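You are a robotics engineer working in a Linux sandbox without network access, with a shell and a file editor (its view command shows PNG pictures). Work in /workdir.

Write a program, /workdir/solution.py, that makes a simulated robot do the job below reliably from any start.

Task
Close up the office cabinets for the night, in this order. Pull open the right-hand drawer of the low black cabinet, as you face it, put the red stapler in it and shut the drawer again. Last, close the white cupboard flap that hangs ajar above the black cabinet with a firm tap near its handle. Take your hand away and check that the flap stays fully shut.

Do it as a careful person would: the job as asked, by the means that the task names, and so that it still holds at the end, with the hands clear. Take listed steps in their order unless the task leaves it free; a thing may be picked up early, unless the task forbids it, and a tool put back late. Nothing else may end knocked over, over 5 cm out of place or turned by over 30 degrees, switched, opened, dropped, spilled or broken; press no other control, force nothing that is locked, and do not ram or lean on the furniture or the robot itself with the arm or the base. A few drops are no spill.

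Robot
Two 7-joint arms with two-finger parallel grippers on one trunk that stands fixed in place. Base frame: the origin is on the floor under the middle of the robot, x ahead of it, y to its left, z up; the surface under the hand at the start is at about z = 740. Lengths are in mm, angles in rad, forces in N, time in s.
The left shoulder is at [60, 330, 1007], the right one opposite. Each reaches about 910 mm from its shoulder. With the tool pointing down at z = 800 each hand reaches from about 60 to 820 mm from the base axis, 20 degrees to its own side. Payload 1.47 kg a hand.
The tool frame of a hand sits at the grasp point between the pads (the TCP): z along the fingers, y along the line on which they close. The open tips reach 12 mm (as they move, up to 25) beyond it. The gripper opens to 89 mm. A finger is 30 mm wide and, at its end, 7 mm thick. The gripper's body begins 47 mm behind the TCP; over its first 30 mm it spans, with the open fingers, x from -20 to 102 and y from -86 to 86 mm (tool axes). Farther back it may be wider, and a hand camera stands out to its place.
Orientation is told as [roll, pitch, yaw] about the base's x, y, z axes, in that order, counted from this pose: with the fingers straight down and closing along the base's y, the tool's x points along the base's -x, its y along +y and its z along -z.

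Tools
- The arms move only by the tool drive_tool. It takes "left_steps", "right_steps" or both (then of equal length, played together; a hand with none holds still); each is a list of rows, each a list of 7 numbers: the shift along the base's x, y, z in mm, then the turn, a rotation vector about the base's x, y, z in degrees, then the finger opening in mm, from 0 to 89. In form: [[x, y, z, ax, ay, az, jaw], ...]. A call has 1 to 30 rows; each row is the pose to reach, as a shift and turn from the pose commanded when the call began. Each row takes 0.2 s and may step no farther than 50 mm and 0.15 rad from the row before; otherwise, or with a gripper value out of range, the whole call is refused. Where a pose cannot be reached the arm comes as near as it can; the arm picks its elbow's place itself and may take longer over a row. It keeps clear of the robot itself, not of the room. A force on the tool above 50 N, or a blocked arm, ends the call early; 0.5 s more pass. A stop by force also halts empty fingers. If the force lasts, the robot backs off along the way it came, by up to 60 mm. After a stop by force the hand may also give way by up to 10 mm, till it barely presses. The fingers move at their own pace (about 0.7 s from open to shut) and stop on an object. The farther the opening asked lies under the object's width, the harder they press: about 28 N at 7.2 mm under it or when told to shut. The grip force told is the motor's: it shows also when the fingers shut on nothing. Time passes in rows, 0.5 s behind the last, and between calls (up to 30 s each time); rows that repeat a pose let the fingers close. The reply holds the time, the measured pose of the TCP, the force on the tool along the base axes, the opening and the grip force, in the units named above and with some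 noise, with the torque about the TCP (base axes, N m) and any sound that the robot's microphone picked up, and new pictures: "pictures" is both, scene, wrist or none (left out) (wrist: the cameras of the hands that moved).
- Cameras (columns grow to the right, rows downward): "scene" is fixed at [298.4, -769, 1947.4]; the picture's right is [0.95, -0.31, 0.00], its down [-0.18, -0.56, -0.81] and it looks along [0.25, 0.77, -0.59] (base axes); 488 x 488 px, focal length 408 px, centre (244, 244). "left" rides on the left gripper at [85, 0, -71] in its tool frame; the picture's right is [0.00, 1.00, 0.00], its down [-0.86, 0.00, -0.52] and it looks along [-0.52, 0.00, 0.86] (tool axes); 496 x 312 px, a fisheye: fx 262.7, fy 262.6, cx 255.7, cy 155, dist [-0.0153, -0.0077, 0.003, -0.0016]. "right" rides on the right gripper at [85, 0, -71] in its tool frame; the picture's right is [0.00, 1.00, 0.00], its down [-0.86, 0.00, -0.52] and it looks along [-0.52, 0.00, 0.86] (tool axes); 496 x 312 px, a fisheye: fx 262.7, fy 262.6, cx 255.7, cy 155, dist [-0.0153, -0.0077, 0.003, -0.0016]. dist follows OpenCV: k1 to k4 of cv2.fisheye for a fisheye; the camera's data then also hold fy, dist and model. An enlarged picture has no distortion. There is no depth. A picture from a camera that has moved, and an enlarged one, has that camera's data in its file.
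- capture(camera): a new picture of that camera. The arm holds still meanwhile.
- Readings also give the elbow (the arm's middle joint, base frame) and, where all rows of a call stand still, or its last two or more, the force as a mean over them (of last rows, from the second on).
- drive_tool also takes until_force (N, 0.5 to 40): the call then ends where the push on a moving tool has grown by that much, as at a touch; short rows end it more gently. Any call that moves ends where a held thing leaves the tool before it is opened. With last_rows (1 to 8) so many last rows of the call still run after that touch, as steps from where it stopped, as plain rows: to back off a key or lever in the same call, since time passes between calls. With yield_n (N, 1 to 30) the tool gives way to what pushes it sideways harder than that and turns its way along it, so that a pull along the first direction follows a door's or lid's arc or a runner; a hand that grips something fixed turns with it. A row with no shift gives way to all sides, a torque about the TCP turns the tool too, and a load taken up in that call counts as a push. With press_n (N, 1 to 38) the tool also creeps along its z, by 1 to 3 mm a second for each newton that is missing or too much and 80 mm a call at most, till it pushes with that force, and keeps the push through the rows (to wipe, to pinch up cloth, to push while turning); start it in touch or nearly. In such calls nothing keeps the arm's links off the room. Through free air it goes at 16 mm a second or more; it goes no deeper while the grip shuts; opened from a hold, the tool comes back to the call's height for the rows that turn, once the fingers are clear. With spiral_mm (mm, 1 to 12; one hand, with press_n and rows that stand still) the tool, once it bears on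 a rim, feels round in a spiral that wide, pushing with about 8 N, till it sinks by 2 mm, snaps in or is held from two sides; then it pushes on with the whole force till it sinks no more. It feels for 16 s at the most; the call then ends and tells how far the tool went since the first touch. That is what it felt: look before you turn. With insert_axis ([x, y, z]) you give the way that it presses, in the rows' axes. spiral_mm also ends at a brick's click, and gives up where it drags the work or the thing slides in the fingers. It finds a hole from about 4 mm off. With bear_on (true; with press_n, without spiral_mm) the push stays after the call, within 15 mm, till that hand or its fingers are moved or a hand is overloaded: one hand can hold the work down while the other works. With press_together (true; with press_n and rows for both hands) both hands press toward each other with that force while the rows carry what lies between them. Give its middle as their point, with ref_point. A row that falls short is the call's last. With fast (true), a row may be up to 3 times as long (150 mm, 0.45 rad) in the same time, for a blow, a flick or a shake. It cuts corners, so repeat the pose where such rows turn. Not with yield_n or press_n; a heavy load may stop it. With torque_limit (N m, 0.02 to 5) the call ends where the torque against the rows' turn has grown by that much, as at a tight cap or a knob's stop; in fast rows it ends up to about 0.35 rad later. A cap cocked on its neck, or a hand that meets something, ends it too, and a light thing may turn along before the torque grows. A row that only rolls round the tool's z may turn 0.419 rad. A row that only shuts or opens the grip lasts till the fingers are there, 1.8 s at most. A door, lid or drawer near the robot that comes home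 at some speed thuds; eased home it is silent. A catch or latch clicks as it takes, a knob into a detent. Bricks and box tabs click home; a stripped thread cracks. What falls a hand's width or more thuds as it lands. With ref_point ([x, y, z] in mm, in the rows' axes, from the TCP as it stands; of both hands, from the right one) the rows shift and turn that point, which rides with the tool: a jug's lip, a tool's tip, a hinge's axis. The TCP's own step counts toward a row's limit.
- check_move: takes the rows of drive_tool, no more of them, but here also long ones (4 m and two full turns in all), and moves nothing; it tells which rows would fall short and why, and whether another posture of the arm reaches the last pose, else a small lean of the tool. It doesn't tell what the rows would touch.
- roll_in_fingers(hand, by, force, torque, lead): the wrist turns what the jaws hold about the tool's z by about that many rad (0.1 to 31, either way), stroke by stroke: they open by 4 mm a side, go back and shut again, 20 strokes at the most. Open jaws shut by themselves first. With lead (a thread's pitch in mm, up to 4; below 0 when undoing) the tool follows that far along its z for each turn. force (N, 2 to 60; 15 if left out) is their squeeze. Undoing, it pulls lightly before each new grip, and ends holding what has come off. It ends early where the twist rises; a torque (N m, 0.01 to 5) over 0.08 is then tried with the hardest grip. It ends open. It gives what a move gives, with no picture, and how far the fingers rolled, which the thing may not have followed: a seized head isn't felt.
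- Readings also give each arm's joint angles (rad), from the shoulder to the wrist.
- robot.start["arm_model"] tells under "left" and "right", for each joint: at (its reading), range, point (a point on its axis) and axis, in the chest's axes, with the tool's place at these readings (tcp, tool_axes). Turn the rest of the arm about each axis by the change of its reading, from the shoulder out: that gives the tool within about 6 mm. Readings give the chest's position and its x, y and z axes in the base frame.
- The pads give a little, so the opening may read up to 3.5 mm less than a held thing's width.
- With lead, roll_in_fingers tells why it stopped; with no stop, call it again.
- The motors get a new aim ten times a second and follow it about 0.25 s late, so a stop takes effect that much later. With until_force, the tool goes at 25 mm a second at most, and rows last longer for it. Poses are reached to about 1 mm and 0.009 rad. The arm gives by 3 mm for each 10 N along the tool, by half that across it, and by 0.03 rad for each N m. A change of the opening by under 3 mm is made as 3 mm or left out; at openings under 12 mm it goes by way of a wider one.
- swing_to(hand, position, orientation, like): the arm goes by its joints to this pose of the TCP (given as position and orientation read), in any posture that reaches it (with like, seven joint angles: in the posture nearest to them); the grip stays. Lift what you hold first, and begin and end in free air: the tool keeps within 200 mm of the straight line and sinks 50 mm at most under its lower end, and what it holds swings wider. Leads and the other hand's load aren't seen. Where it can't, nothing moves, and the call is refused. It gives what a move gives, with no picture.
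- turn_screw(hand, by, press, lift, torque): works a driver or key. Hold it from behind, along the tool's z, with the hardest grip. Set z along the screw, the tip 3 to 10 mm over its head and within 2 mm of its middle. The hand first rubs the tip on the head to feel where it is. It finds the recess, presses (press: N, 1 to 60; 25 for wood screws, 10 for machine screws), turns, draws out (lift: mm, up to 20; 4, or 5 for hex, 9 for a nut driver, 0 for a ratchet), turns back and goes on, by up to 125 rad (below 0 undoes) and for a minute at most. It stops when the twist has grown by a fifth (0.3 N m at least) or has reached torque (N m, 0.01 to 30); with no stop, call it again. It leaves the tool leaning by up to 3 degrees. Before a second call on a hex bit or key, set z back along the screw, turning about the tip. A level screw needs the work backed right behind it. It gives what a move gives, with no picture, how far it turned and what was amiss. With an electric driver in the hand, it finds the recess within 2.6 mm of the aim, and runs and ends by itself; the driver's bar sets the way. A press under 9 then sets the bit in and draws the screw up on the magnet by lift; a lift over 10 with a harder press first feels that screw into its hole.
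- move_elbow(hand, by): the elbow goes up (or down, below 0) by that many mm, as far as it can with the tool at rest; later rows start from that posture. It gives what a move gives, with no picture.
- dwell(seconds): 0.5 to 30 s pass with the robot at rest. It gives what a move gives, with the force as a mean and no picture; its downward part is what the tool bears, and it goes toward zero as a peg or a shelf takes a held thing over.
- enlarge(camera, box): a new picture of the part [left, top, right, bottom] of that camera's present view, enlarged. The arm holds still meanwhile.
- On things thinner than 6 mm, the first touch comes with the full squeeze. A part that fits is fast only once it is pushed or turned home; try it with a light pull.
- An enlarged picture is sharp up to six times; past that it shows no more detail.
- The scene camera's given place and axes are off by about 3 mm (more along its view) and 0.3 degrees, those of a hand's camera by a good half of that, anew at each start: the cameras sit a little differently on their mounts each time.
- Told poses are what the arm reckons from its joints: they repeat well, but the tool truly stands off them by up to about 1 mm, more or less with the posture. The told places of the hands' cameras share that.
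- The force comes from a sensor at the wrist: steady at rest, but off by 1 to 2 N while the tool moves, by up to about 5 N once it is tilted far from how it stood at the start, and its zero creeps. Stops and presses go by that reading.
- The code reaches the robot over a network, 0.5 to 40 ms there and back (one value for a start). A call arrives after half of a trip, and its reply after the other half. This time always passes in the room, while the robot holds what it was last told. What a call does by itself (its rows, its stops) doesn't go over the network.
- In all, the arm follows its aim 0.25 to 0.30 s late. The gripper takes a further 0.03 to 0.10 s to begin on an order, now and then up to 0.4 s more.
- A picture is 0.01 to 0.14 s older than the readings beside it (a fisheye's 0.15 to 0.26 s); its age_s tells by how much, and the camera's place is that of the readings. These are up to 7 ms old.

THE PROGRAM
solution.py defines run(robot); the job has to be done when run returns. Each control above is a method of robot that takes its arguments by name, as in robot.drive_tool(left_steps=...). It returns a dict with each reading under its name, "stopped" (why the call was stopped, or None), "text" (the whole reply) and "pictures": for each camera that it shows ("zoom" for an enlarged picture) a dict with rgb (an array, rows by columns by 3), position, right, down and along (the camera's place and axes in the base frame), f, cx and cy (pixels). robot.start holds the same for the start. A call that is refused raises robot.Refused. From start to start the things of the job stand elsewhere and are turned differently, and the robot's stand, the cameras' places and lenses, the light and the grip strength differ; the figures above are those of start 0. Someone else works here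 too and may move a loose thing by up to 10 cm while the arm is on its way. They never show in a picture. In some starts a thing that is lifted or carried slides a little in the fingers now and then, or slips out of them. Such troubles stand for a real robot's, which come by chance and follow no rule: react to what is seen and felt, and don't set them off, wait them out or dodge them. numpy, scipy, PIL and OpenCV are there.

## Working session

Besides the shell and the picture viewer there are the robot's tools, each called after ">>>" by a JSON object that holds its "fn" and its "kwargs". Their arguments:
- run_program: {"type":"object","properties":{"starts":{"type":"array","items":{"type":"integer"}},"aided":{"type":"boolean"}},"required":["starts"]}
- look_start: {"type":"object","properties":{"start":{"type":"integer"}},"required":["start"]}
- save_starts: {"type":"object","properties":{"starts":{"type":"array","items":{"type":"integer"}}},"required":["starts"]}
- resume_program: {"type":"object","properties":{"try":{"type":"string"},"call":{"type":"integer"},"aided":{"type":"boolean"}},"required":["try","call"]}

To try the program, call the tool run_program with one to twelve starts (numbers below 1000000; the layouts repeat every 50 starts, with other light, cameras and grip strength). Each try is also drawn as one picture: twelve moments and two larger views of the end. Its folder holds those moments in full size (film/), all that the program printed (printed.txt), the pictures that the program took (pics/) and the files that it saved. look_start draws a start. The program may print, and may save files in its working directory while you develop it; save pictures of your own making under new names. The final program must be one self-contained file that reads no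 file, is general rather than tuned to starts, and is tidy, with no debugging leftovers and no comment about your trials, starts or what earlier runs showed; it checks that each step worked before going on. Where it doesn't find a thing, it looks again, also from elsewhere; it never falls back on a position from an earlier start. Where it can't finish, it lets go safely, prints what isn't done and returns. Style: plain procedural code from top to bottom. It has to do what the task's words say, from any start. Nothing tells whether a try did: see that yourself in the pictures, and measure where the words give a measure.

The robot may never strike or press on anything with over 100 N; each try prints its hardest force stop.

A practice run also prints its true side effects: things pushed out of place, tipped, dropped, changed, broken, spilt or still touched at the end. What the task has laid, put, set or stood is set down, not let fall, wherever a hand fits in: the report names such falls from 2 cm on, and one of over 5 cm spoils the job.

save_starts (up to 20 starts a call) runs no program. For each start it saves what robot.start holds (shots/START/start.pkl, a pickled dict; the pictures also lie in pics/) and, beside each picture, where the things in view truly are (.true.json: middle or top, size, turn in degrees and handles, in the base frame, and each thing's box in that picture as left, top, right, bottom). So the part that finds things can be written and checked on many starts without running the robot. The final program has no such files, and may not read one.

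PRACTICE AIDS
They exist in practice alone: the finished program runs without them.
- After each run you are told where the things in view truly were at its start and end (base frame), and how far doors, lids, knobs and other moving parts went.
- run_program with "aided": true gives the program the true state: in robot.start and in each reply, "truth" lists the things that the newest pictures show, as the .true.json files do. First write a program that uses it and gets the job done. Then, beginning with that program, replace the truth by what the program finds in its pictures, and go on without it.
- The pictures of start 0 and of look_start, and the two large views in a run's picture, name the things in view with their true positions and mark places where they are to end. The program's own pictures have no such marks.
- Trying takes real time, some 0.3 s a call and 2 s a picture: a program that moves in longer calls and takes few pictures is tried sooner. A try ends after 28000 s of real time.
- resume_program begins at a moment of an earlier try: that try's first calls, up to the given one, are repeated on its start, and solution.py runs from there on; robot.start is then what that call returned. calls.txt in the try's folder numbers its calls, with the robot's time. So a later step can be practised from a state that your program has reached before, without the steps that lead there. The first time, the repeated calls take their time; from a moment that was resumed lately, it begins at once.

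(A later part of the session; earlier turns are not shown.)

View /workdir/tmp/a.png

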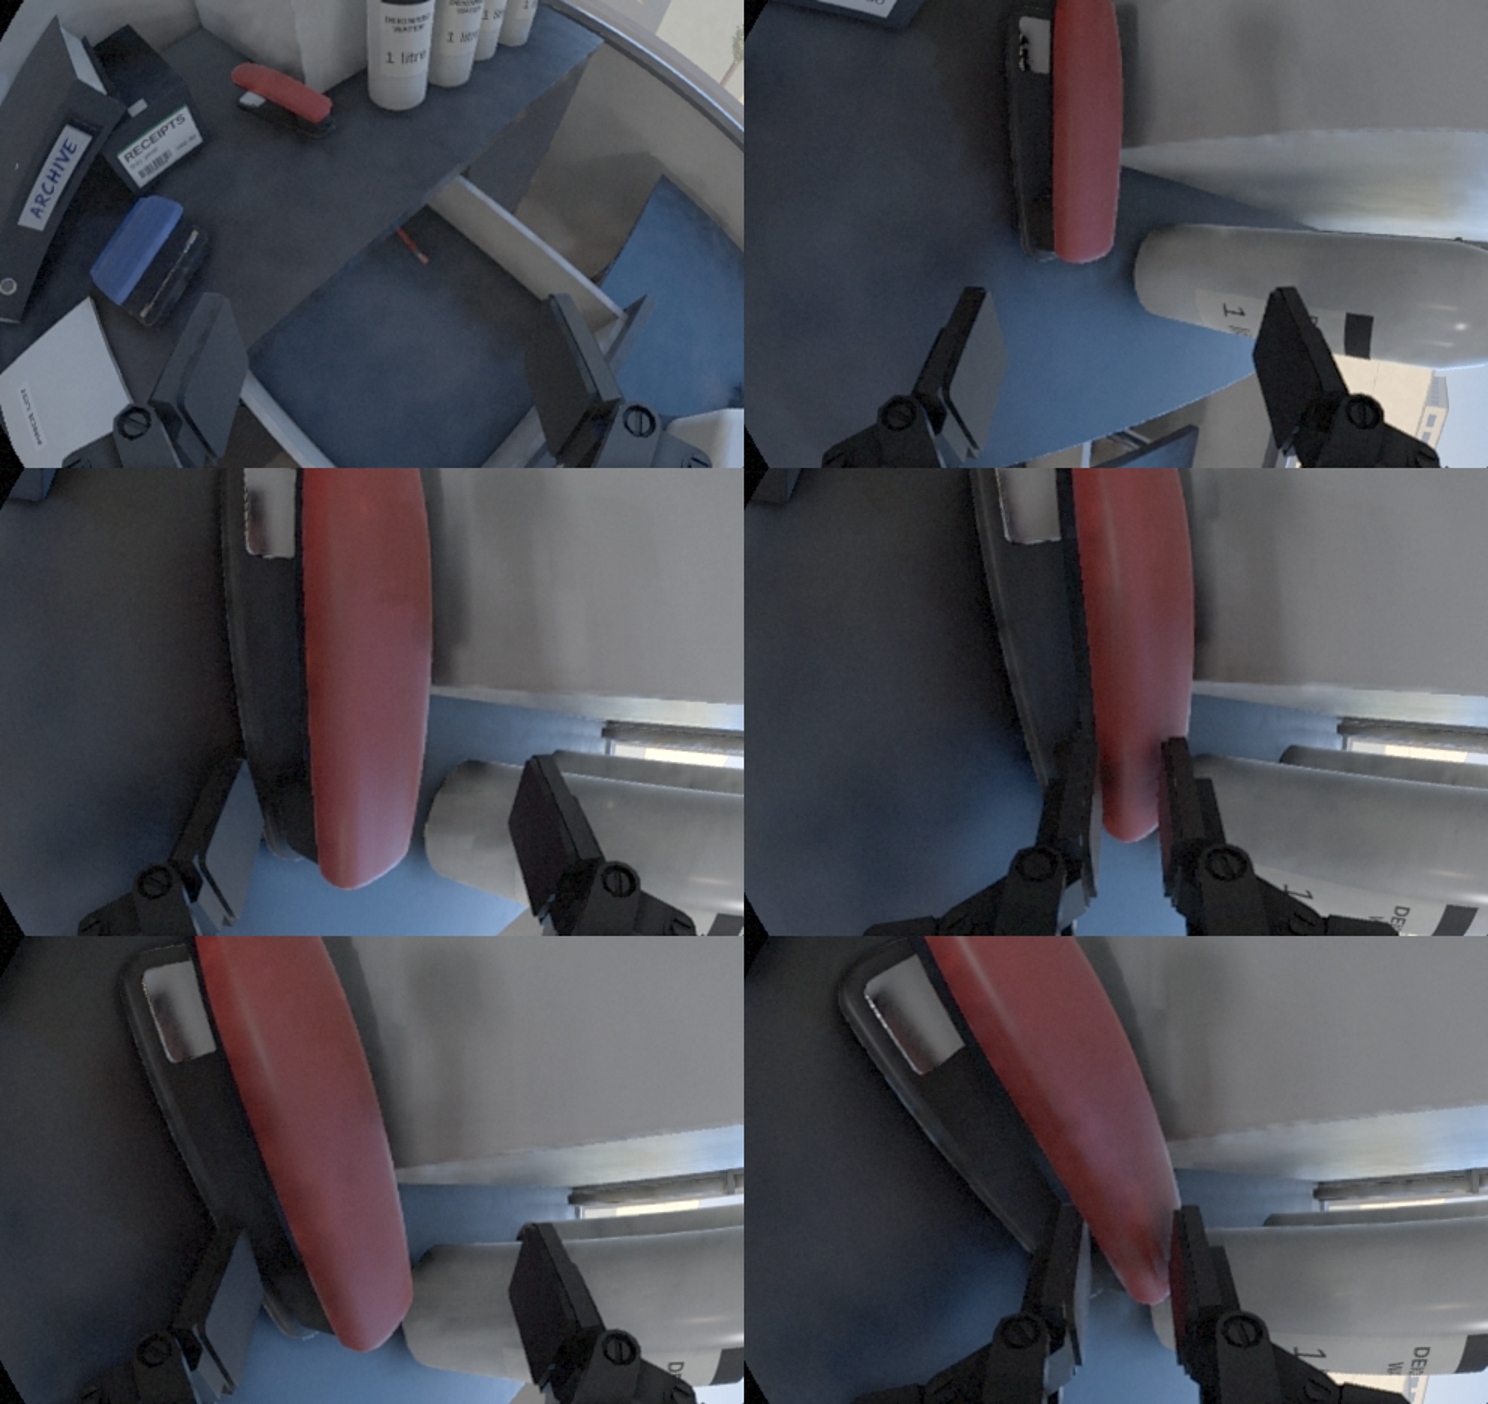

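```bash
cd /workdir && ls && wc -l src/* && cat src/a_head.py src/b_move.py
```

```text
__pycache__
mk.sh
pics
runs
shots
solution.py
src
start0
tmp
tools
  279 src/a_head.py
  167 src/b_move.py
  125 src/c0_cam.py
   72 src/c1_cab.py
  181 src/c2_fit.py
   22 src/c_aided.py
  386 src/d_steps.py
 1232 total
"""Close up the office cabinets: stapler into the right-hand drawer, then tap the flap shut.

The left arm does the work; the right one takes the stapler only where the left can't.
Places are told in the cabinet's frame: its origin is on the floor under the middle of the
shut drawer's handle, x runs to the right along the front, y into the cabinet and z up.
Where that frame stands is found from pictures at each run.
Lengths are in mm; headings, pitches and rolls are in degrees.
"""
from contextlib import suppress
from itertools import accumulate, chain, islice, product
from types import SimpleNamespace

import cv2
import numpy as np
from scipy import ndimage
from scipy.optimize import least_squares, minimize
from scipy.spatial.transform import Rotation

# Sizes of the furniture and the stapler.
COUNTER_Z = 955.0
DRAWER_FLOOR_Z = 812.0
HANDLE_Z = 858.0
HANDLE_LENGTH = 200.0
HANDLE_STANDOFF = 30.0
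WALL_Y = 222.0
FLAP_HINGE_Z = 1778.0
FLAP_HEIGHT = 413.0
FLAP_MIDDLE_X = -204.0
FLAP_WIDTH = 604.0
FLAP_HANDLE_DOWN = 358.0
FLAP_AJAR = 20.0
STAPLER_LENGTH = 150.0
STAPLER_WIDTH = 38.0
STAPLER_BOX = (-STAPLER_LENGTH / 2, STAPLER_LENGTH / 2, -STAPLER_WIDTH / 2, STAPLER_WIDTH / 2, 0, 61)
# The stapler's top falls from its mouth to its hinge: up to which x it has which height.
STAPLER_STEPS = [(10, 61), (35, 57), (55, 52), (75, 47)]

# What the arm keeps clear of, as boxes: x from, x to, y from, y to, z from, z to.
FIXED_BOXES = {
    "counter": (-1130, 600, 15, 600, 912, COUNTER_Z),
    "fronts": (-1130, 600, HANDLE_STANDOFF, 600, 0, 912),
    "other handles": (-1130, -230, -8, 30, 0, 870),
    "door handle": (100, 230, -8, 30, 0, 760),
    "papers": (-890, -250, 20, 230, COUNTER_Z, 967),
    "binders": (-1130, -460, WALL_Y, 600, 900, 1290),
    "archive": (-460, -20, 250, 600, 900, 1200),
    "cupboards": (-1130, 105, WALL_Y, 600, 1360, 2400),
    "wall": (105, 820, WALL_Y, 600, 900, 2400),
    "tall cupboard": (-2000, -1120, WALL_Y, 600, 0, 2400),
    "bottles": (157, 475, 105, 190, 900, 1270),
    "side table": (-15, 655, -1700, -228, 0, 742),
    "things on the table": (230, 655, -1700, -640, 742, 1100),
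}
# The robot's own plate, mast and head, in the base frame.
ROBOT_BOXES = [(-170, 150, -460, 460, 0, 745), (-145, -65, -40, 40, 0, 1500), (-190, 30, -130, 130, 1450, 1750)]

# The left arm as balls: link, middle (from the shoulder, with the arm upright) and radius.
# The right arm is its mirror image.
ARM_BALLS = np.array([
    (1, 0, -70, 0, 60), (1, 0, -70, 70, 60), (1, 0, 0, 110, 60), (1, 0, 0, 180, 58),
    (2, 15, -15, 235, 60), (2, 52, -25, 293, 60), (2, 52, 25, 293, 60),
    (3, 52, 80, 293, 58), (3, 10, 80, 340, 58), (3, -25, 65, 390, 58),
    (3, -25, 0, 390, 58), (3, -25, 0, 450, 55),
    (4, -25, 10, 510, 55), (4, -25, 55, 565, 55), (4, -25, 65, 635, 52),
    (5, -25, 0, 635, 52), (5, -60, 0, 670, 52), (5, -101, 0, 630, 52), (5, -101, 0, 685, 50),
], float)
# The hand without its fingers as balls: middle (tool axes) and radius.
HAND_BALLS = np.array([
    (0, -30, -68, 36), (0, 0, -68, 34), (0, 30, -68, 36), (0, -22, -115, 44), (0, 22, -115, 44),
    (0, 0, -160, 48), (0, 50, -165, 18), (-44, 0, -100, 30), (88, 0, -80, 30), (55, 0, -108, 18),
], float)
NO_LOAD = np.zeros((0, 4))
LEAST_GAP = 3.0
LEAST_ELBOW_BEND = 0.68
JOINT_MARGIN = 0.08
LARGEST_TURN = 2.6


class Trouble(Exception):
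    """A step can't be finished."""


# ---------------------------------------------------------------- poses

def frame(position=(0, 0, 0), heading=0.0):
    """The upright frame at a position, turned about z by heading."""
    result = np.eye(4)
    result[:3, :3] = Rotation.from_euler("z", heading, degrees=True).as_matrix()
    result[:3, 3] = position
    return result


def hand_pose(position, heading, pitch, roll=0.0):
    """The tool pointing along heading and pitch below level; at roll 0 its camera is on top."""
    result = frame(position)
    angles = [heading, pitch + 90, roll + 180]
    result[:3, :3] = Rotation.from_euler("ZYZ", angles, degrees=True).as_matrix()
    return result


def shifted(pose, by):
    return frame(by) @ pose


def backed(pose, distance):
    """The pose drawn back along the tool's own z."""
    return pose @ frame((0, 0, -distance))


def turned_about(pose, point, angle):
    """The pose turned about the upright line through a point."""
    return frame(point, angle) @ shifted(pose, -point)


def carry(pose, points):
    """Points given in a frame, told in that frame's parent."""
    return np.asarray(points, float) @ pose[:3, :3].T + pose[:3, 3]


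def turn_between(start, end):
    return Rotation.from_matrix(end[:3, :3] @ start[:3, :3].T).as_rotvec()


def steps_through(start, poses, step=40.0):
    """Straight lines from start through the poses, cut into steps that a row can make."""
    result = []
    for end in poses:
        shift, turn = end[:3, 3] - start[:3, 3], turn_between(start, end)
        count = int(max(np.linalg.norm(shift) / step, np.linalg.norm(turn) / step * 300)) + 1
        parts = np.arange(1, count + 1)[:, None] / count
        steps = np.tile(start, (count, 1, 1))
        steps[:, :3, 3] += parts * shift
        steps[:, :3, :3] = Rotation.from_rotvec(parts * turn).as_matrix() @ start[:3, :3]
        result.extend(steps)
        start = end
    return result


def flap_frame(angle):
    """At the middle of the flap's hinge: x along it, y into the panel, z up the panel."""
    result = frame((FLAP_MIDDLE_X, WALL_Y, FLAP_HINGE_Z))
    result[:3, :3] = Rotation.from_euler("x", -angle, degrees=True).as_matrix()
    return result


# ---------------------------------------------------------------- the arm's model

def joint_moves(axes, points, angles):
    """How each link is moved when the joints turn by these angles."""
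    moves = np.tile(np.eye(4), (len(angles), 1, 1))
    moves[:, :3, :3] = Rotation.from_rotvec(axes * np.array(angles)[:, None]).as_matrix()
    moves[:, :3, 3] = points - np.einsum("nij,nj->ni", moves[:, :3, :3], points)
    return np.array(list(accumulate(moves, np.matmul)))


def moved_axes(moves, axes, points):
    turns = moves[:, :3, :3]
    return (np.einsum("nij,nj->ni", turns, axes),
            np.einsum("nij,nj->ni", turns, points) + moves[:, :3, 3])


def tool_pose(arm, joints):
    return joint_moves(arm.axes, arm.points, joints)[-1] @ arm.tool


def upright_arm(start, side):
    """An arm's joint axes, balls and tool in the base frame, with all joints at zero."""
    model = start["arm_model"][side]
    axes, points = np.array(model["axis"]), np.array(model["point"]) + start["chest position"]
    axes /= np.linalg.norm(axes, axis=1, keepdims=True)
    tool = frame(np.add(model["tcp"], start["chest position"]))
    tool[:3, :3] = Rotation.from_matrix(np.transpose(model["tool_axes"])).as_matrix()
    moves = joint_moves(axes, points, -np.array(model["at"]))
    axes, points = moved_axes(moves, axes, points)
    middles = points[0] + ARM_BALLS[:, 1:4] * (1, 1 if side == "left" else -1, 1)
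    return SimpleNamespace(axes=axes, points=points, middles=middles, tool=moves[-1] @ tool,
                           range=np.array(model["range"]))


def hand_balls(jaw):
    """The hand with its fingers at this opening as balls, in the tool's axes."""
    tip = 25 - 13 * (jaw / 89) ** 2
    finger = np.array([(-11, 4, tip - 4, 5), (11, 4, tip - 4, 5), (-9, 7, tip - 18, 8),
                       (9, 7, tip - 18, 8), (0, 10, tip - 44, 16), (0, 30, tip - 78, 16)])
    finger[:, 1] += jaw / 2
    return np.vstack([HAND_BALLS, finger, finger * (1, -1, 1, 1)])


def body_balls(arm, joints, jaw, load=NO_LOAD):
    """Middles (base frame) and radii of the balls that cover an arm, its hand and its load."""
    moves = joint_moves(arm.axes, arm.points, joints)
    own = moves[ARM_BALLS[:, 0].astype(int)]
    links = np.einsum("nij,nj->ni", own[:, :3, :3], arm.middles)
    hand = np.vstack([hand_balls(jaw), load])
    middles = np.vstack([links + own[:, :3, 3], carry(moves[-1] @ arm.tool, hand[:, :3])])
    return middles, np.r_[ARM_BALLS[:, 4], hand[:, 3]]


def next_posture(arm, joints, goal):
    """The joints that the arm takes on a short step to goal (base frame), or None."""
    start = joints
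    for _ in range(8):
        moves = joint_moves(arm.axes, arm.points, joints)
        tool = moves[-1] @ arm.tool
        miss = np.r_[(goal[:3, 3] - tool[:3, 3]) / 300, turn_between(tool, goal)]
        if np.linalg.norm(miss) < 0.003:
            inside = np.abs(joints - arm.range.mean(1)) < np.ptp(arm.range, axis=1) / 2 - JOINT_MARGIN
            smooth = np.abs(joints - start).max() < 0.6
            return joints if inside.all() and smooth and joints[3] > LEAST_ELBOW_BEND else None
        axes, points = moved_axes(moves, arm.axes, arm.points)
        jacobian = np.vstack([np.cross(axes, tool[:3, 3] - points).T / 300, axes.T])
        joints = joints + jacobian.T @ np.linalg.solve(jacobian @ jacobian.T + 1e-3 * np.eye(6), miss)
    return None


# ---------------------------------------------------------------- keeping clear

def room_boxes(job):
    """The furniture and the things on it as they are now: name, (frame, box in that frame)."""
    drawer, flap = frame((0, -job.drawer_out, 0)), flap_frame(job.flap_angle)
    half_flap, half_handle = FLAP_WIDTH / 2, HANDLE_LENGTH / 2 + 6
    boxes = {name: (np.eye(4), box) for name, box in FIXED_BOXES.items()}
    boxes.update({
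        "drawer front": (drawer, (-216, 216, HANDLE_STANDOFF, 66, 783, 914)),
        "drawer handle": (drawer, (-half_handle, half_handle, -6, 30, HANDLE_Z - 6, HANDLE_Z + 6)),
        "drawer left": (drawer, (-210, -180, 50, 500, 783, 900)),
        "drawer right": (drawer, (180, 210, 50, 500, 783, 900)),
        "drawer floor": (drawer, (-210, 210, 50, 500, 783, DRAWER_FLOOR_Z)),
        "flap": (flap, (-half_flap, half_flap, 0, 20, -FLAP_HEIGHT, 0)),
        "flap handle": (flap, (-half_handle, half_handle, -38, 0,
                               -FLAP_HANDLE_DOWN - 7, -FLAP_HANDLE_DOWN + 7)),
        "colour meter": (frame((105, -496, 740), -60), (-70, 70, -92, 92, 0, 232)),
    })
    if job.punch is not None:
        boxes["punch"] = (job.punch, (-60, 60, -55, 55, 0, 55))
        boxes["punch lever"] = (job.punch, (-58, 58, -55, 5, 0, 83))
    if job.stapler is not None:
        boxes["stapler"] = (job.stapler, STAPLER_BOX)
    return boxes


def packed(boxes):
    """A list of (frame, box) as three arrays: the inverse frames, the low corners, the high corners."""
    frames, sizes = (np.array(part, float) for part in zip(*boxes))
    return np.linalg.inv(frames), sizes[:, 0::2], sizes[:, 1::2]


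def obstacles(job, without=()):
    """The boxes that are in the working arm's way now, placed in the base frame."""
    idle = "right" if job.side == "left" else "left"
    parts = np.split(body_balls(job.arms[idle], job.now[idle + "_joint angles"], 89)[0], (4, 12))
    own = ROBOT_BOXES + [np.ravel([part.min(0) - 70, part.max(0) + 70], "F") for part in parts]
    room = [(job.cabinet @ place, box) for name, (place, box) in room_boxes(job).items() if name not in without]
    return packed(room + [(np.eye(4), box) for box in own])


def gap(boxes, middles, radii):
    """The least distance between the balls (base frame) and the boxes."""
    frames, lows, highs = boxes
    local = middles @ frames[:, :3, :3].transpose(0, 2, 1) + frames[:, None, :3, 3]
    outside = np.maximum(np.maximum(lows[:, None] - local, local - highs[:, None]), 0)
    return (np.linalg.norm(outside, axis=2) - radii).min()


def rehearse(job, joints, poses, jaw, without=(), load=NO_LOAD):
    """The joints after a move through the poses; None if it is out of reach or not clear."""
    if joints is None:
        return None
    arm, boxes = job.arms[job.side], obstacles(job, without)
    start = tool_pose(arm, joints)
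    least = min(LEAST_GAP, gap(boxes, *body_balls(arm, joints, jaw, load)) - 1)
    poses = [job.cabinet @ pose for pose in poses]
    if any(np.linalg.norm(turn_between(*leg)) > LARGEST_TURN for leg in zip([start, *poses], poses)):
        return None
    for step in steps_through(start, poses, 25.0):
        joints = next_posture(arm, joints, step)
        if joints is None or gap(boxes, *body_balls(arm, joints, jaw, load)) < least:
            return None
    return joints


# ---------------------------------------------------------------- moving

TOOL_AT_ZERO = np.diag([-1.0, 1.0, -1.0])
TRAVEL_Z = 1120.0
OVERVIEW = hand_pose((-90, -100, 1190), 45, 30)


def reading(job, name, side=None):
    """The newest reading of an arm: of the working one, unless a side is given."""
    return job.now[f"{side or job.side}_{name}"]


def told_pose(job, side=None):
    """A tool's measured pose in the base frame."""
    pose = frame(reading(job, "position", side))
    pose[:3, :3] = Rotation.from_euler("xyz", reading(job, "orientation", side)).as_matrix() @ TOOL_AT_ZERO
    return pose


def hand(job):
    """The working tool's measured pose in the cabinet's frame."""
    return np.linalg.inv(job.cabinet) @ told_pose(job)


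def joints_now(job, side=None):
    return np.array(reading(job, "joint angles", side))


def play(job, side, steps, jaw, **options):
    """Drive a tool over steps in the base frame. Returns why it was stopped, or None."""
    start = told_pose(job, side)
    for first in range(0, len(steps), 30):
        part = steps[first:first + 30]
        rows = [np.r_[step[:3, 3] - start[:3, 3], np.degrees(turn_between(start, step)), jaw].tolist()
                for step in part]
        job.now = job.robot.drive_tool(**{side + "_steps": rows}, **options)
        if job.now["stopped"]:
            break
        start = part[-1]
    return job.now["stopped"]


def drive(job, poses, step=40.0, **options):
    """Drive the working tool through poses in the cabinet's frame."""
    steps = steps_through(told_pose(job), [job.cabinet @ pose for pose in poses], step)
    return play(job, job.side, steps, job.jaw, **options)


def set_jaw(job, opening, **options):
    """Open or shut the fingers with the tool at rest. Returns the opening reached."""
    job.jaw = float(opening)
    play(job, job.side, [told_pose(job)] * 3, job.jaw, **options)
    return reading(job, "grip_width")


def supposing(job, **changes):
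    """A copy of what is known, with changes, to plan a later move in."""
    return SimpleNamespace(**{**vars(job), **changes})


def at_travel_height(pose):
    return shifted(pose, (0, 0, max(0.0, TRAVEL_Z - pose[2, 3])))


def ways_to(job, goal, lead_in):
    """Lists of poses that end at goal, the plainest first. Some go by the lead-in poses."""
    here = hand(job)
    up = [at_travel_height(here), at_travel_height(goal)]
    yield [goal]
    if lead_in:
        yield [*lead_in, goal]
    yield [up[0], goal]
    yield [*up, goal]
    yield [shifted(goal, (0, 0, min(here[2, 3], TRAVEL_Z) - goal[2, 3])), goal]
    yield [up[0], OVERVIEW, *lead_in, goal]
    halfway = shifted(here, (goal[:3, 3] - here[:3, 3]) / 2 + (0, -60, -20))
    for roll in (-90, 90):
        yield [halfway @ frame(heading=roll), *lead_in, goal]


def detours_to(job, goal):
    """Ways to goal by one pose that is drawn at random near the middle of the straight way."""
    steps, chance = steps_through(hand(job), [goal], 10.0), np.random.default_rng(0)
    for roll in (0, 180) * 20:
        middle = shifted(steps[len(steps) // 2], chance.normal((0, -30, 30), 70))
        yield [middle @ frame(heading=roll), goal]


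def first_clear(job, ways, jaw, without=()):
    """The first way that is clear and the joints at its end, or (None, None)."""
    for way in ways:
        joints = rehearse(job, joints_now(job), way, jaw, without)
        if joints is not None:
            return way, joints
    return None, None


def plan_way(job, goal, jaw, lead_in=()):
    return first_clear(job, ways_to(job, goal, lead_in), jaw)


def follow(job, way, jaw=None):
    """Drive along a planned way through free air and make sure that the tool got there."""
    job.jaw = job.jaw if jaw is None else float(jaw)
    for poses, tolerance in ((way, 3.0), (way[-1:], 10.0)):
        stopped = drive(job, poses)
        if stopped:
            raise Trouble(f"the arm was stopped on its way: {stopped}")
        if np.linalg.norm(hand(job)[:3, 3] - way[-1][:3, 3]) < tolerance:
            return
    raise Trouble("the arm did not get to its place")


def travel(job, goal):
    """Go to goal and open the fingers. False, with nothing moved, if there is no clear way."""
    way, _ = first_clear(job, chain(ways_to(job, goal, ()), detours_to(job, goal)), 89.0)
    if way:
        follow(job, way, 89.0)
    return way is not None


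def swing_elbow(job, like):
    """Bring the arm toward a posture, with the tool ending where it is, if the way is clear."""
    boxes, postures = obstacles(job), np.linspace(joints_now(job), like, 20)
    if all(gap(boxes, *body_balls(job.arms[job.side], joints, job.jaw)) > LEAST_GAP for joints in postures):
        with suppress(job.robot.Refused):
            job.now = job.robot.swing_to(hand=job.side, position=list(reading(job, "position")),
                                         orientation=list(reading(job, "orientation")), like=like.tolist())


def go_to_overview(job):
    """Go to where the hand's camera overlooks the cabinet, in the posture it had there first."""
    if not travel(job, OVERVIEW):
        raise Trouble("there is no clear way for the arm")
    joints = joints_now(job)
    if job.side == "right":
        # The upper arm stands upright here. Without its roll, the elbow stays high as the arm reaches out.
        joints += joints[2] * np.array([1, 0, -1, 0, 0, 0, 0])
    posture = job.postures.setdefault(job.side, joints)
    # A swing that is refused as a whole may be made in two halves.
    for part in (1.0, 0.5, 1.0):
        change = posture - joints_now(job)
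        if np.abs(change).max() > 0.25:
            swing_elbow(job, joints_now(job) + part * change)


def change_to(job, side):
    """Go on with this arm. The other one first goes back to its resting place."""
    if side != job.side and not travel(job, np.linalg.inv(job.cabinet) @ job.rests[job.side]):
        raise Trouble("there is no clear way for the arm")
    job.side = side


def withdraw(job, ways, without):
    """Draw the hand back from the things named in without, by the first clear way."""
    way, _ = first_clear(job, ways, job.jaw, without)
    if way:
        follow(job, way)


def park_right_arm(job):
    """Turn the right arm outward about its shoulder, out of the way and out of the view."""
    shoulder, pose = job.arms["right"].points[0], told_pose(job, "right")
    arc = [turned_about(pose, shoulder, -turn) for turn in (25, 50)]
    play(job, "right", steps_through(pose, arc), 89.0)
```

```bash
cd /workdir && cat src/d_steps.py
```

```text
# ---------------------------------------------------------------- the drawer

DRAWER_PARTS = ("drawer front", "drawer handle", "drawer left", "drawer right", "drawer floor")
DRAWER_OPEN = 300.0
HANDLE_JAW = 38.0


def off_the_handle(grip):
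    """The way back from the drawer's handle and up over the drawer."""
    back = shifted(backed(grip, 45), (0, 0, 5))
    return [back, shifted(back, (-40, 0, 60)), shifted(back, (-60, 0, 160))]


def plan_slide(job, target):
    """A way to the drawer's handle, and a grip on it that can take the drawer to target."""
    after = supposing(job, drawer_out=target)
    for pitch, heading, x in product((20, 30, 10, 45), (70, 60, 80, 50, 90, 105), (-50, -70, 0, 50)):
        grip = backed(hand_pose((x, -job.drawer_out, HANDLE_Z), heading, pitch, 90), 9)
        end = shifted(grip, (0, job.drawer_out - target, 0))
        way, joints = plan_way(job, backed(grip, 50), HANDLE_JAW, off_the_handle(grip)[:0:-1])
        joints = rehearse(job, joints, [grip, end], HANDLE_JAW, DRAWER_PARTS)
        if rehearse(after, joints, off_the_handle(end), HANDLE_JAW, ("drawer handle",)) is not None:
            return way, grip
    raise Trouble("the drawer's handle is out of reach")


def slide_drawer(job, target, overrun, force):
    """Take the handle, slide the drawer till it is out by target, let go and look where it is."""
    way, grip = plan_slide(job, target)
    follow(job, way, HANDLE_JAW)
    drive(job, [grip], until_force=8)
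    if 5 < set_jaw(job, 0, yield_n=4) < 16:
        end = shifted(hand(job), (0, job.drawer_out - target + overrun, 0))
        drive(job, [end], 15.0, until_force=force)
        job.drawer_out = max(0.0, job.drawer_out + grip[1, 3] - hand(job)[1, 3])
    set_jaw(job, HANDLE_JAW)
    withdraw(job, [off_the_handle(hand(job)), off_the_handle(hand(job))[:1]], ("drawer handle",))
    measure_drawer(job)


def open_drawer(job):
    for _ in range(3):
        slide_drawer(job, DRAWER_OPEN, overrun=0, force=25)
        if job.drawer_out > DRAWER_OPEN - 25:
            return
    raise Trouble("the drawer did not open")


def shut_drawer(job):
    change_to(job, "left")
    go_to_overview(job)
    for _ in range(3):
        slide_drawer(job, 0.0, overrun=15, force=16)
        if job.drawer_out < 3:
            return
    raise Trouble("the drawer did not shut")


# ---------------------------------------------------------------- the stapler

NEAR_VIEW = hand_pose((-20, 0, 1140), 45, 30)
STAPLER_JAW = 80.0
CARRY_HEIGHT = 12.0
# Kinds of grip, in the stapler's frame: the best point for the TCP, the line along the pads and
# the offsets on it, how much higher the hand may stay, how far it may lean, and by how much the
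# pads may stand askew, so that they turn the stapler as they close.
FIRM_GRIP = SimpleNamespace(point=(15, 0, 28), axis=(1, 0, 0), offsets=(-15, 0, 15),
                            rise=12, lean=6, swivels=[0])
LIGHT_GRIP = SimpleNamespace(point=(0, 0, 47), axis=(0.993, 0, -0.12), offsets=range(-60, 61, 15),
                             rise=8, lean=52, swivels=[0, 13, -13, 25, -25])
SIDE_GRIP = SimpleNamespace(point=(45, 0, 26), axis=(1, 0, 0), offsets=range(-105, 16, 15),
                            rise=22, lean=18, swivels=[0, 13, -13, 25, -25])
PITCHES = (85, 72, 62, 54, 48, 43, 38, 33, 28, 23)
PALM_EDGE = np.array([(-20, y, -47, 0) for y in range(-40, 41, 20)])


def within_reach(job, pose):
    """Whether the wrist can be near enough to the shoulder for this pose."""
    wrist = job.cabinet @ backed(pose, 247)
    offset = wrist[:3, 3] - job.arms[job.side].points[0]
    along = offset @ wrist[:3, 2]
    return np.hypot(along, np.sqrt(offset @ offset - along ** 2) - 76) < 641


def hand_clear(job, boxes, pose, balls):
    return gap(boxes, carry(job.cabinet @ pose, balls[:, :3]), balls[:, 3]) > LEAST_GAP


def outward_heading(job, point):
    x, y, _ = point - carry(np.linalg.inv(job.cabinet), job.arms[job.side].points[0])
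    return np.degrees(np.arctan2(y, x))


def failed_twice(job, in_hand):
    """Whether the stapler, held about like this, has failed to come up twice."""
    return sum(apart(in_hand, failed) < 9 for failed in job.failed_holds) >= 2


def stapler_grips(job, kind, swivel=0):
    """Grips of a kind that the hand fits into, the best first, each with the stapler's pose in it."""
    outward, grips = outward_heading(job, job.stapler[:3, 3]), []
    for offset, turn, pitch in product(kind.offsets, range(-80, 91, 10), PITCHES):
        point = carry(job.stapler, kind.point + np.multiply(offset, kind.axis))
        held = turned_about(job.stapler, point, swivel)
        grip = hand_pose(point, outward + turn, pitch)
        across = np.cross(grip[:3, 2], held[:3, :3] @ kind.axis)
        across *= np.copysign(1 / np.linalg.norm(across), across @ grip[:3, 1])
        twist = np.degrees(np.arccos(min(1.0, across @ grip[:3, 1])))
        lean = np.degrees(np.arcsin(abs(across[2])))
        grip[:3, :2] = np.column_stack([np.cross(across, grip[:3, 2]), across])
        grip = backed(grip, min(10.0, lean / 3))
        if lean < kind.lean and within_reach(job, shifted(grip, (0, 0, 2 * CARRY_HEIGHT))):
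            cost = (lean + lean ** 2 / 100 + abs(offset) + 10 * max(0, abs(kind.point[0] + offset) - 45)
                    + max(0, 72 - pitch) / 2 + twist / 6 + abs(turn) / 10)
            grips.append((cost, grip, held))
    boxes, balls = obstacles(job, ("stapler",)), np.vstack([hand_balls(STAPLER_JAW), hand_balls(STAPLER_WIDTH)])
    steps = [(STAPLER_BOX[0], end, *STAPLER_BOX[2:5], top) for end, top in STAPLER_STEPS]
    for _, lowest, held in sorted(grips, key=lambda entry: entry[0]):
        body = packed([(job.cabinet @ held, box) for box in steps])
        for grip in (shifted(lowest, (0, 0, rise)) for rise in range(0, kind.rise + 1, 2)):
            if hand_clear(job, body, grip, PALM_EDGE) and hand_clear(job, boxes, grip, balls):
                if not failed_twice(job, np.linalg.inv(grip) @ held):
                    yield grip, held
                break


def drawer_places(job, held):
    """Poses for the stapler in the open part of the drawer, the plainest first."""
    middle = (85 - job.drawer_out) / 2
    spots = product((0, -40, 40, -80), (0, -20, 20, -40), range(-90, 91, 15))
    at_origin = shifted(held, (*-held[:2, 3], -(COUNTER_Z if on_counter(held) else DRAWER_FLOOR_Z)))
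    return [frame((x, middle + y, DRAWER_FLOOR_Z), turn) @ at_origin
            for x, y, turn in sorted(spots, key=lambda spot: np.abs(spot) @ (1, 2, 1))]


def handy_places(job):
    """Poses on the counter, near its edge and in line with the arm, in which the stapler can be gripped firmly."""
    spots = np.array([(-15, 78, COUNTER_Z), (20, 75, COUNTER_Z), (-50, 70, COUNTER_Z)])
    places = (frame(spot, outward_heading(job, spot) + askew + end)
              for askew, spot, end in product((0, 15, -15, 30, -30), spots, (0, 180)))
    return [place for place in places if any(stapler_grips(supposing(job, stapler=place), FIRM_GRIP))]


def off_the_stapler(grip, distance=80.0):
    """The way back from a grip on the stapler, to where the fingers are clear of it."""
    return [backed(grip, distance / 2), shifted(backed(grip, distance), (0, 0, distance / 3.5))]


def plan_carry(job, joints, grip, held, places):
    """The poses that take the stapler, once it is lifted, down to one of the places; or None."""
    in_hand = np.linalg.inv(grip) @ held
    middles = list(product(np.linspace(-58, 58, 6), [0], (24, 42)))
    load = np.c_[carry(in_hand, middles), np.full(len(middles), 24)]
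    boxes = obstacles(job, ("stapler", "drawer floor", "counter"))
    lifted = shifted(grip, (0, 0, CARRY_HEIGHT))
    joints = rehearse(job, joints, [lifted], STAPLER_WIDTH, ("stapler",))
    for place in places if joints is not None else ():
        down = place @ np.linalg.inv(in_hand)
        if not (within_reach(job, down) and hand_clear(job, boxes, down, load + (0, 0, 0, 20))
                and hand_clear(job, boxes, down, hand_balls(STAPLER_JAW) + (0, 0, 0, 6))):
            continue
        height = lifted[2, 3] - down[2, 3]
        way = [shifted(down, (0, 0, height)), shifted(down, (0, 0, min(height, 80)))]
        there = rehearse(job, joints, way, STAPLER_WIDTH, ("stapler",), load)
        back = [*off_the_stapler(down), at_travel_height(off_the_stapler(down)[-1]), OVERVIEW]
        if rehearse(job, there, [down, *back], STAPLER_JAW, ("stapler",)) is not None:
            return [*way, down]
    return None


def choices(job, may_shift):
    """Grips, each with places to carry the stapler to, in the order in which they are wanted.

    Over the drawer it should be held firmly: deep between the pads, on its arm and its base, and a
    little toward the hinge, where it balances. Where the hand can only lean over and pinch its arm,
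    it is first shifted to a handier place on the counter. On its side, it is taken near the hinge.
    """
    if job.stapler[2, 2] < 0.5:
        kinds = [(SIDE_GRIP, False)]
    else:
        kinds = [(FIRM_GRIP, False), *[(LIGHT_GRIP, True)] * may_shift, (LIGHT_GRIP, False)]
    for kind, shift in kinds:
        places = handy_places(job) if shift else None
        for swivel in kind.swivels:
            for grip, held in islice(stapler_grips(job, kind, swivel), 40):
                yield grip, held, places if shift else drawer_places(job, held)


def plan_stapler(job, may_shift):
    """A way to the stapler, a grip, the stapler's pose in the hand, and a way to carry it; or None."""
    for grip, held, places in choices(job, may_shift):
        near, ready = off_the_stapler(grip)
        way, joints = plan_way(job, ready, STAPLER_JAW)
        joints = rehearse(job, joints, [near, grip], STAPLER_JAW, ("stapler",))
        onward = plan_carry(job, joints, grip, held, places)
        if onward:
            return way, grip, np.linalg.inv(grip) @ held, onward
    return None


def close_in(job, grip):
    """Bring the open fingers around the stapler, looking before each step. False if it has moved."""
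    on_stapler = np.linalg.inv(job.stapler) @ grip
    for distance in (45, 0):
        if not stapler_stayed(job, look(job)):
            return False
        if drive(job, [backed(job.stapler @ on_stapler, distance)], until_force=4):
            return False
    return stapler_stayed(job, look(job))


def lift_stapler(job, in_hand):
    """Grip the stapler and lift it a little. True if it is held as planned and has not slid."""
    width = set_jaw(job, 0)
    job.stapler, gripped = hand(job) @ in_hand, look(job)
    if not (30 < width < 68 and stapler_stayed(job, gripped, tolerance=30.0)):
        return False
    if drive(job, [shifted(hand(job), (0, 0, CARRY_HEIGHT))]):
        return False
    slide = np.abs(red_extent(look(job)) - red_extent(gripped)).max()
    return slide < 8 and abs(reading(job, "grip_width") - width) < 2


def holding(job):
    return job.jaw == 0 and reading(job, "grip_width") > 15


def lower_stapler(job):
    """Lower the stapler, if it is held, till it touches."""
    if holding(job):
        drive(job, [shifted(hand(job), (0, 0, DRAWER_FLOOR_Z + 15 - hand(job)[2, 3]))], 10.0, until_force=4)


def carry_stapler(job, way):
    """Carry the stapler and set it down. If it touches early, it hangs askew and is laid over first."""
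    drive(job, way[:-1], 25.0)
    lower_stapler(job)
    height, nearly_down = hand(job)[2, 3], way[-1][2, 3] + 20
    if holding(job) and nearly_down < height < COUNTER_Z:
        drive(job, [shifted(hand(job), (0, 0, nearly_down - height))], 3.0, yield_n=1, until_force=25)
        lower_stapler(job)


def let_go(job):
    set_jaw(job, STAPLER_JAW)
    withdraw(job, [off_the_stapler(hand(job), distance) for distance in (80, 60, 40)], ("stapler",))


def back_off(job, ready, in_hand):
    """Draw back from the stapler and find it anew. If it has not moved, the hold was at fault."""
    expected = job.stapler
    withdraw(job, [[ready]], ("stapler",))
    if not stapler_seen(job, look(job)):
        find_stapler(job)
    if apart(job.stapler, expected) < SAME_PLACE:
        job.failed_holds.append(in_hand)


def move_stapler(job, way, grip, in_hand, onward):
    """One go at taking the stapler and setting it down. Ends with a look at where it is."""
    follow(job, way, STAPLER_JAW)
    if not close_in(job, grip):
        back_off(job, way[-1], in_hand)
        return
    if lift_stapler(job, in_hand):
        carry_stapler(job, onward)
        job.slipped = not holding(job)
        if job.slipped:
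            print("The stapler slipped out of the fingers.")
    else:
        job.failed_holds.append(in_hand)
        # A hold that may not bear the stapler will do to slide it along the counter, unless it has rolled.
        if reading(job, "grip_width") > 30 and on_counter(onward[-1] @ in_hand):
            drive(job, [shifted(onward[-1], (0, 0, hand(job)[2, 3] - onward[-1][2, 3]))], until_force=8)
        lower_stapler(job)
    job.stapler = hand(job) @ in_hand
    let_go(job)
    find_stapler(job)


def bring_stapler_in(job):
    """Move the stapler till it lies in the drawer, and tell whether it does.

    If it has fallen in, it is taken up and set down. Where no grip is found, it may have been
    seen amiss, and it is looked at from nearer.
    """
    find_stapler(job)
    nearer_pictures = islice(pictures_from(job, NEAR_VIEW), 2)
    for attempt in range(12):
        inside = in_drawer(job, job.stapler)
        if inside and not job.slipped:
            break
        plan = plan_stapler(job, may_shift=attempt < 7 and not inside)
        if plan:
            move_stapler(job, *plan)
        elif not any(stapler_seen(job, picture) for picture in nearer_pictures):
            break
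    return in_drawer(job, job.stapler)


def put_stapler_away(job):
    for side in ("left", "right"):
        change_to(job, side)
        if bring_stapler_in(job):
            job.stapler = None
            return
    raise Trouble("no grip within reach brought the stapler into the drawer")


# ---------------------------------------------------------------- the flap

TAP_DOWN = 305.0
TAP_RUN_UP = 25.0
FLAP_PARTS = ("flap", "flap handle", "cupboards")


def plan_tap(job, follow_through):
    """A way to the flap, and a stroke above its handle: where it meets the flap and where it ends."""
    for heading, pitch, x in product((80, 70, 60), (0, -8), (-15, -45)):
        first, last = (carry(flap_frame(angle), (x, 0, -TAP_DOWN)) for angle in (job.flap_angle, 0))
        direction = flap_frame(job.flap_angle / 2)[:3, 1]
        pose = hand_pose((0, 0, 0), heading, pitch)
        corners = carry(pose, list(product((-15, 15), (-7, 7), [25])))
        pose = shifted(pose, (0, -corners[:, 1].max(), 0))
        ready = shifted(pose, first - TAP_RUN_UP * direction)
        end = shifted(pose, last + follow_through * direction)
        way, joints = plan_way(job, ready, job.jaw, [backed(ready, 50)])
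        if rehearse(job, joints, [end], 0, FLAP_PARTS) is not None:
            return way, [shifted(pose, first + 8 * direction), end]
    raise Trouble("the flap is out of reach")


def tap_flap_shut(job):
    go_to_overview(job)
    measure_flap(job)
    for follow_through in (20.0, 20.0, 23.0, 26.0):
        way, poses = plan_tap(job, follow_through)
        follow(job, way, 0)
        ready = told_pose(job)
        stroke = steps_through(ready, [job.cabinet @ pose for pose in poses], 55.0)
        if play(job, job.side, [*stroke, stroke[-1], *stroke[-2::-1], ready], 0.0, fast=True):
            follow(job, way[-1:])
        job.now = job.robot.dwell(seconds=2)
        measure_flap(job)
        if job.flap_angle == 0:
            return
    raise Trouble("the flap does not stay shut")


# ---------------------------------------------------------------- the job

STEPS = [("find the cabinet", find_cabinet), ("open the drawer", open_drawer),
         ("put the stapler in the drawer", put_stapler_away), ("shut the drawer", shut_drawer),
         ("tap the flap shut", tap_flap_shut)]


def trouble_in(job, step):
    """Do a step. If it fails, let go, take the hand back to the overview and return what went wrong."""
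    try:
        step(job)
    except (Trouble, job.robot.Refused) as trouble:
        if job.cabinet is not None:
            with suppress(Trouble, job.robot.Refused):
                lower_stapler(job)
                let_go(job)
                go_to_overview(job)
        return trouble
    return None


def run(robot):
    arms = {side: upright_arm(robot.start, side) for side in ("left", "right")}
    job = SimpleNamespace(robot=robot, now=robot.start, arms=arms, side="left", jaw=89.0, postures={},
                          cabinet=None, drawer_out=0.0, flap_angle=FLAP_AJAR, stapler=None, punch=None,
                          failed_holds=[], slipped=False)
    park_right_arm(job)
    job.rests = {side: told_pose(job, side) for side in arms}
    for done, (_, step) in enumerate(STEPS):
        # A step that fails is given a second go.
        trouble = trouble_in(job, step) and trouble_in(job, step)
        if trouble:
            print(f"Stopped: {trouble}. Not done: {', '.join(name for name, _ in STEPS[done:])}.")
            return
    print("Done: the stapler is in the shut drawer, and the flap stays shut.")
```

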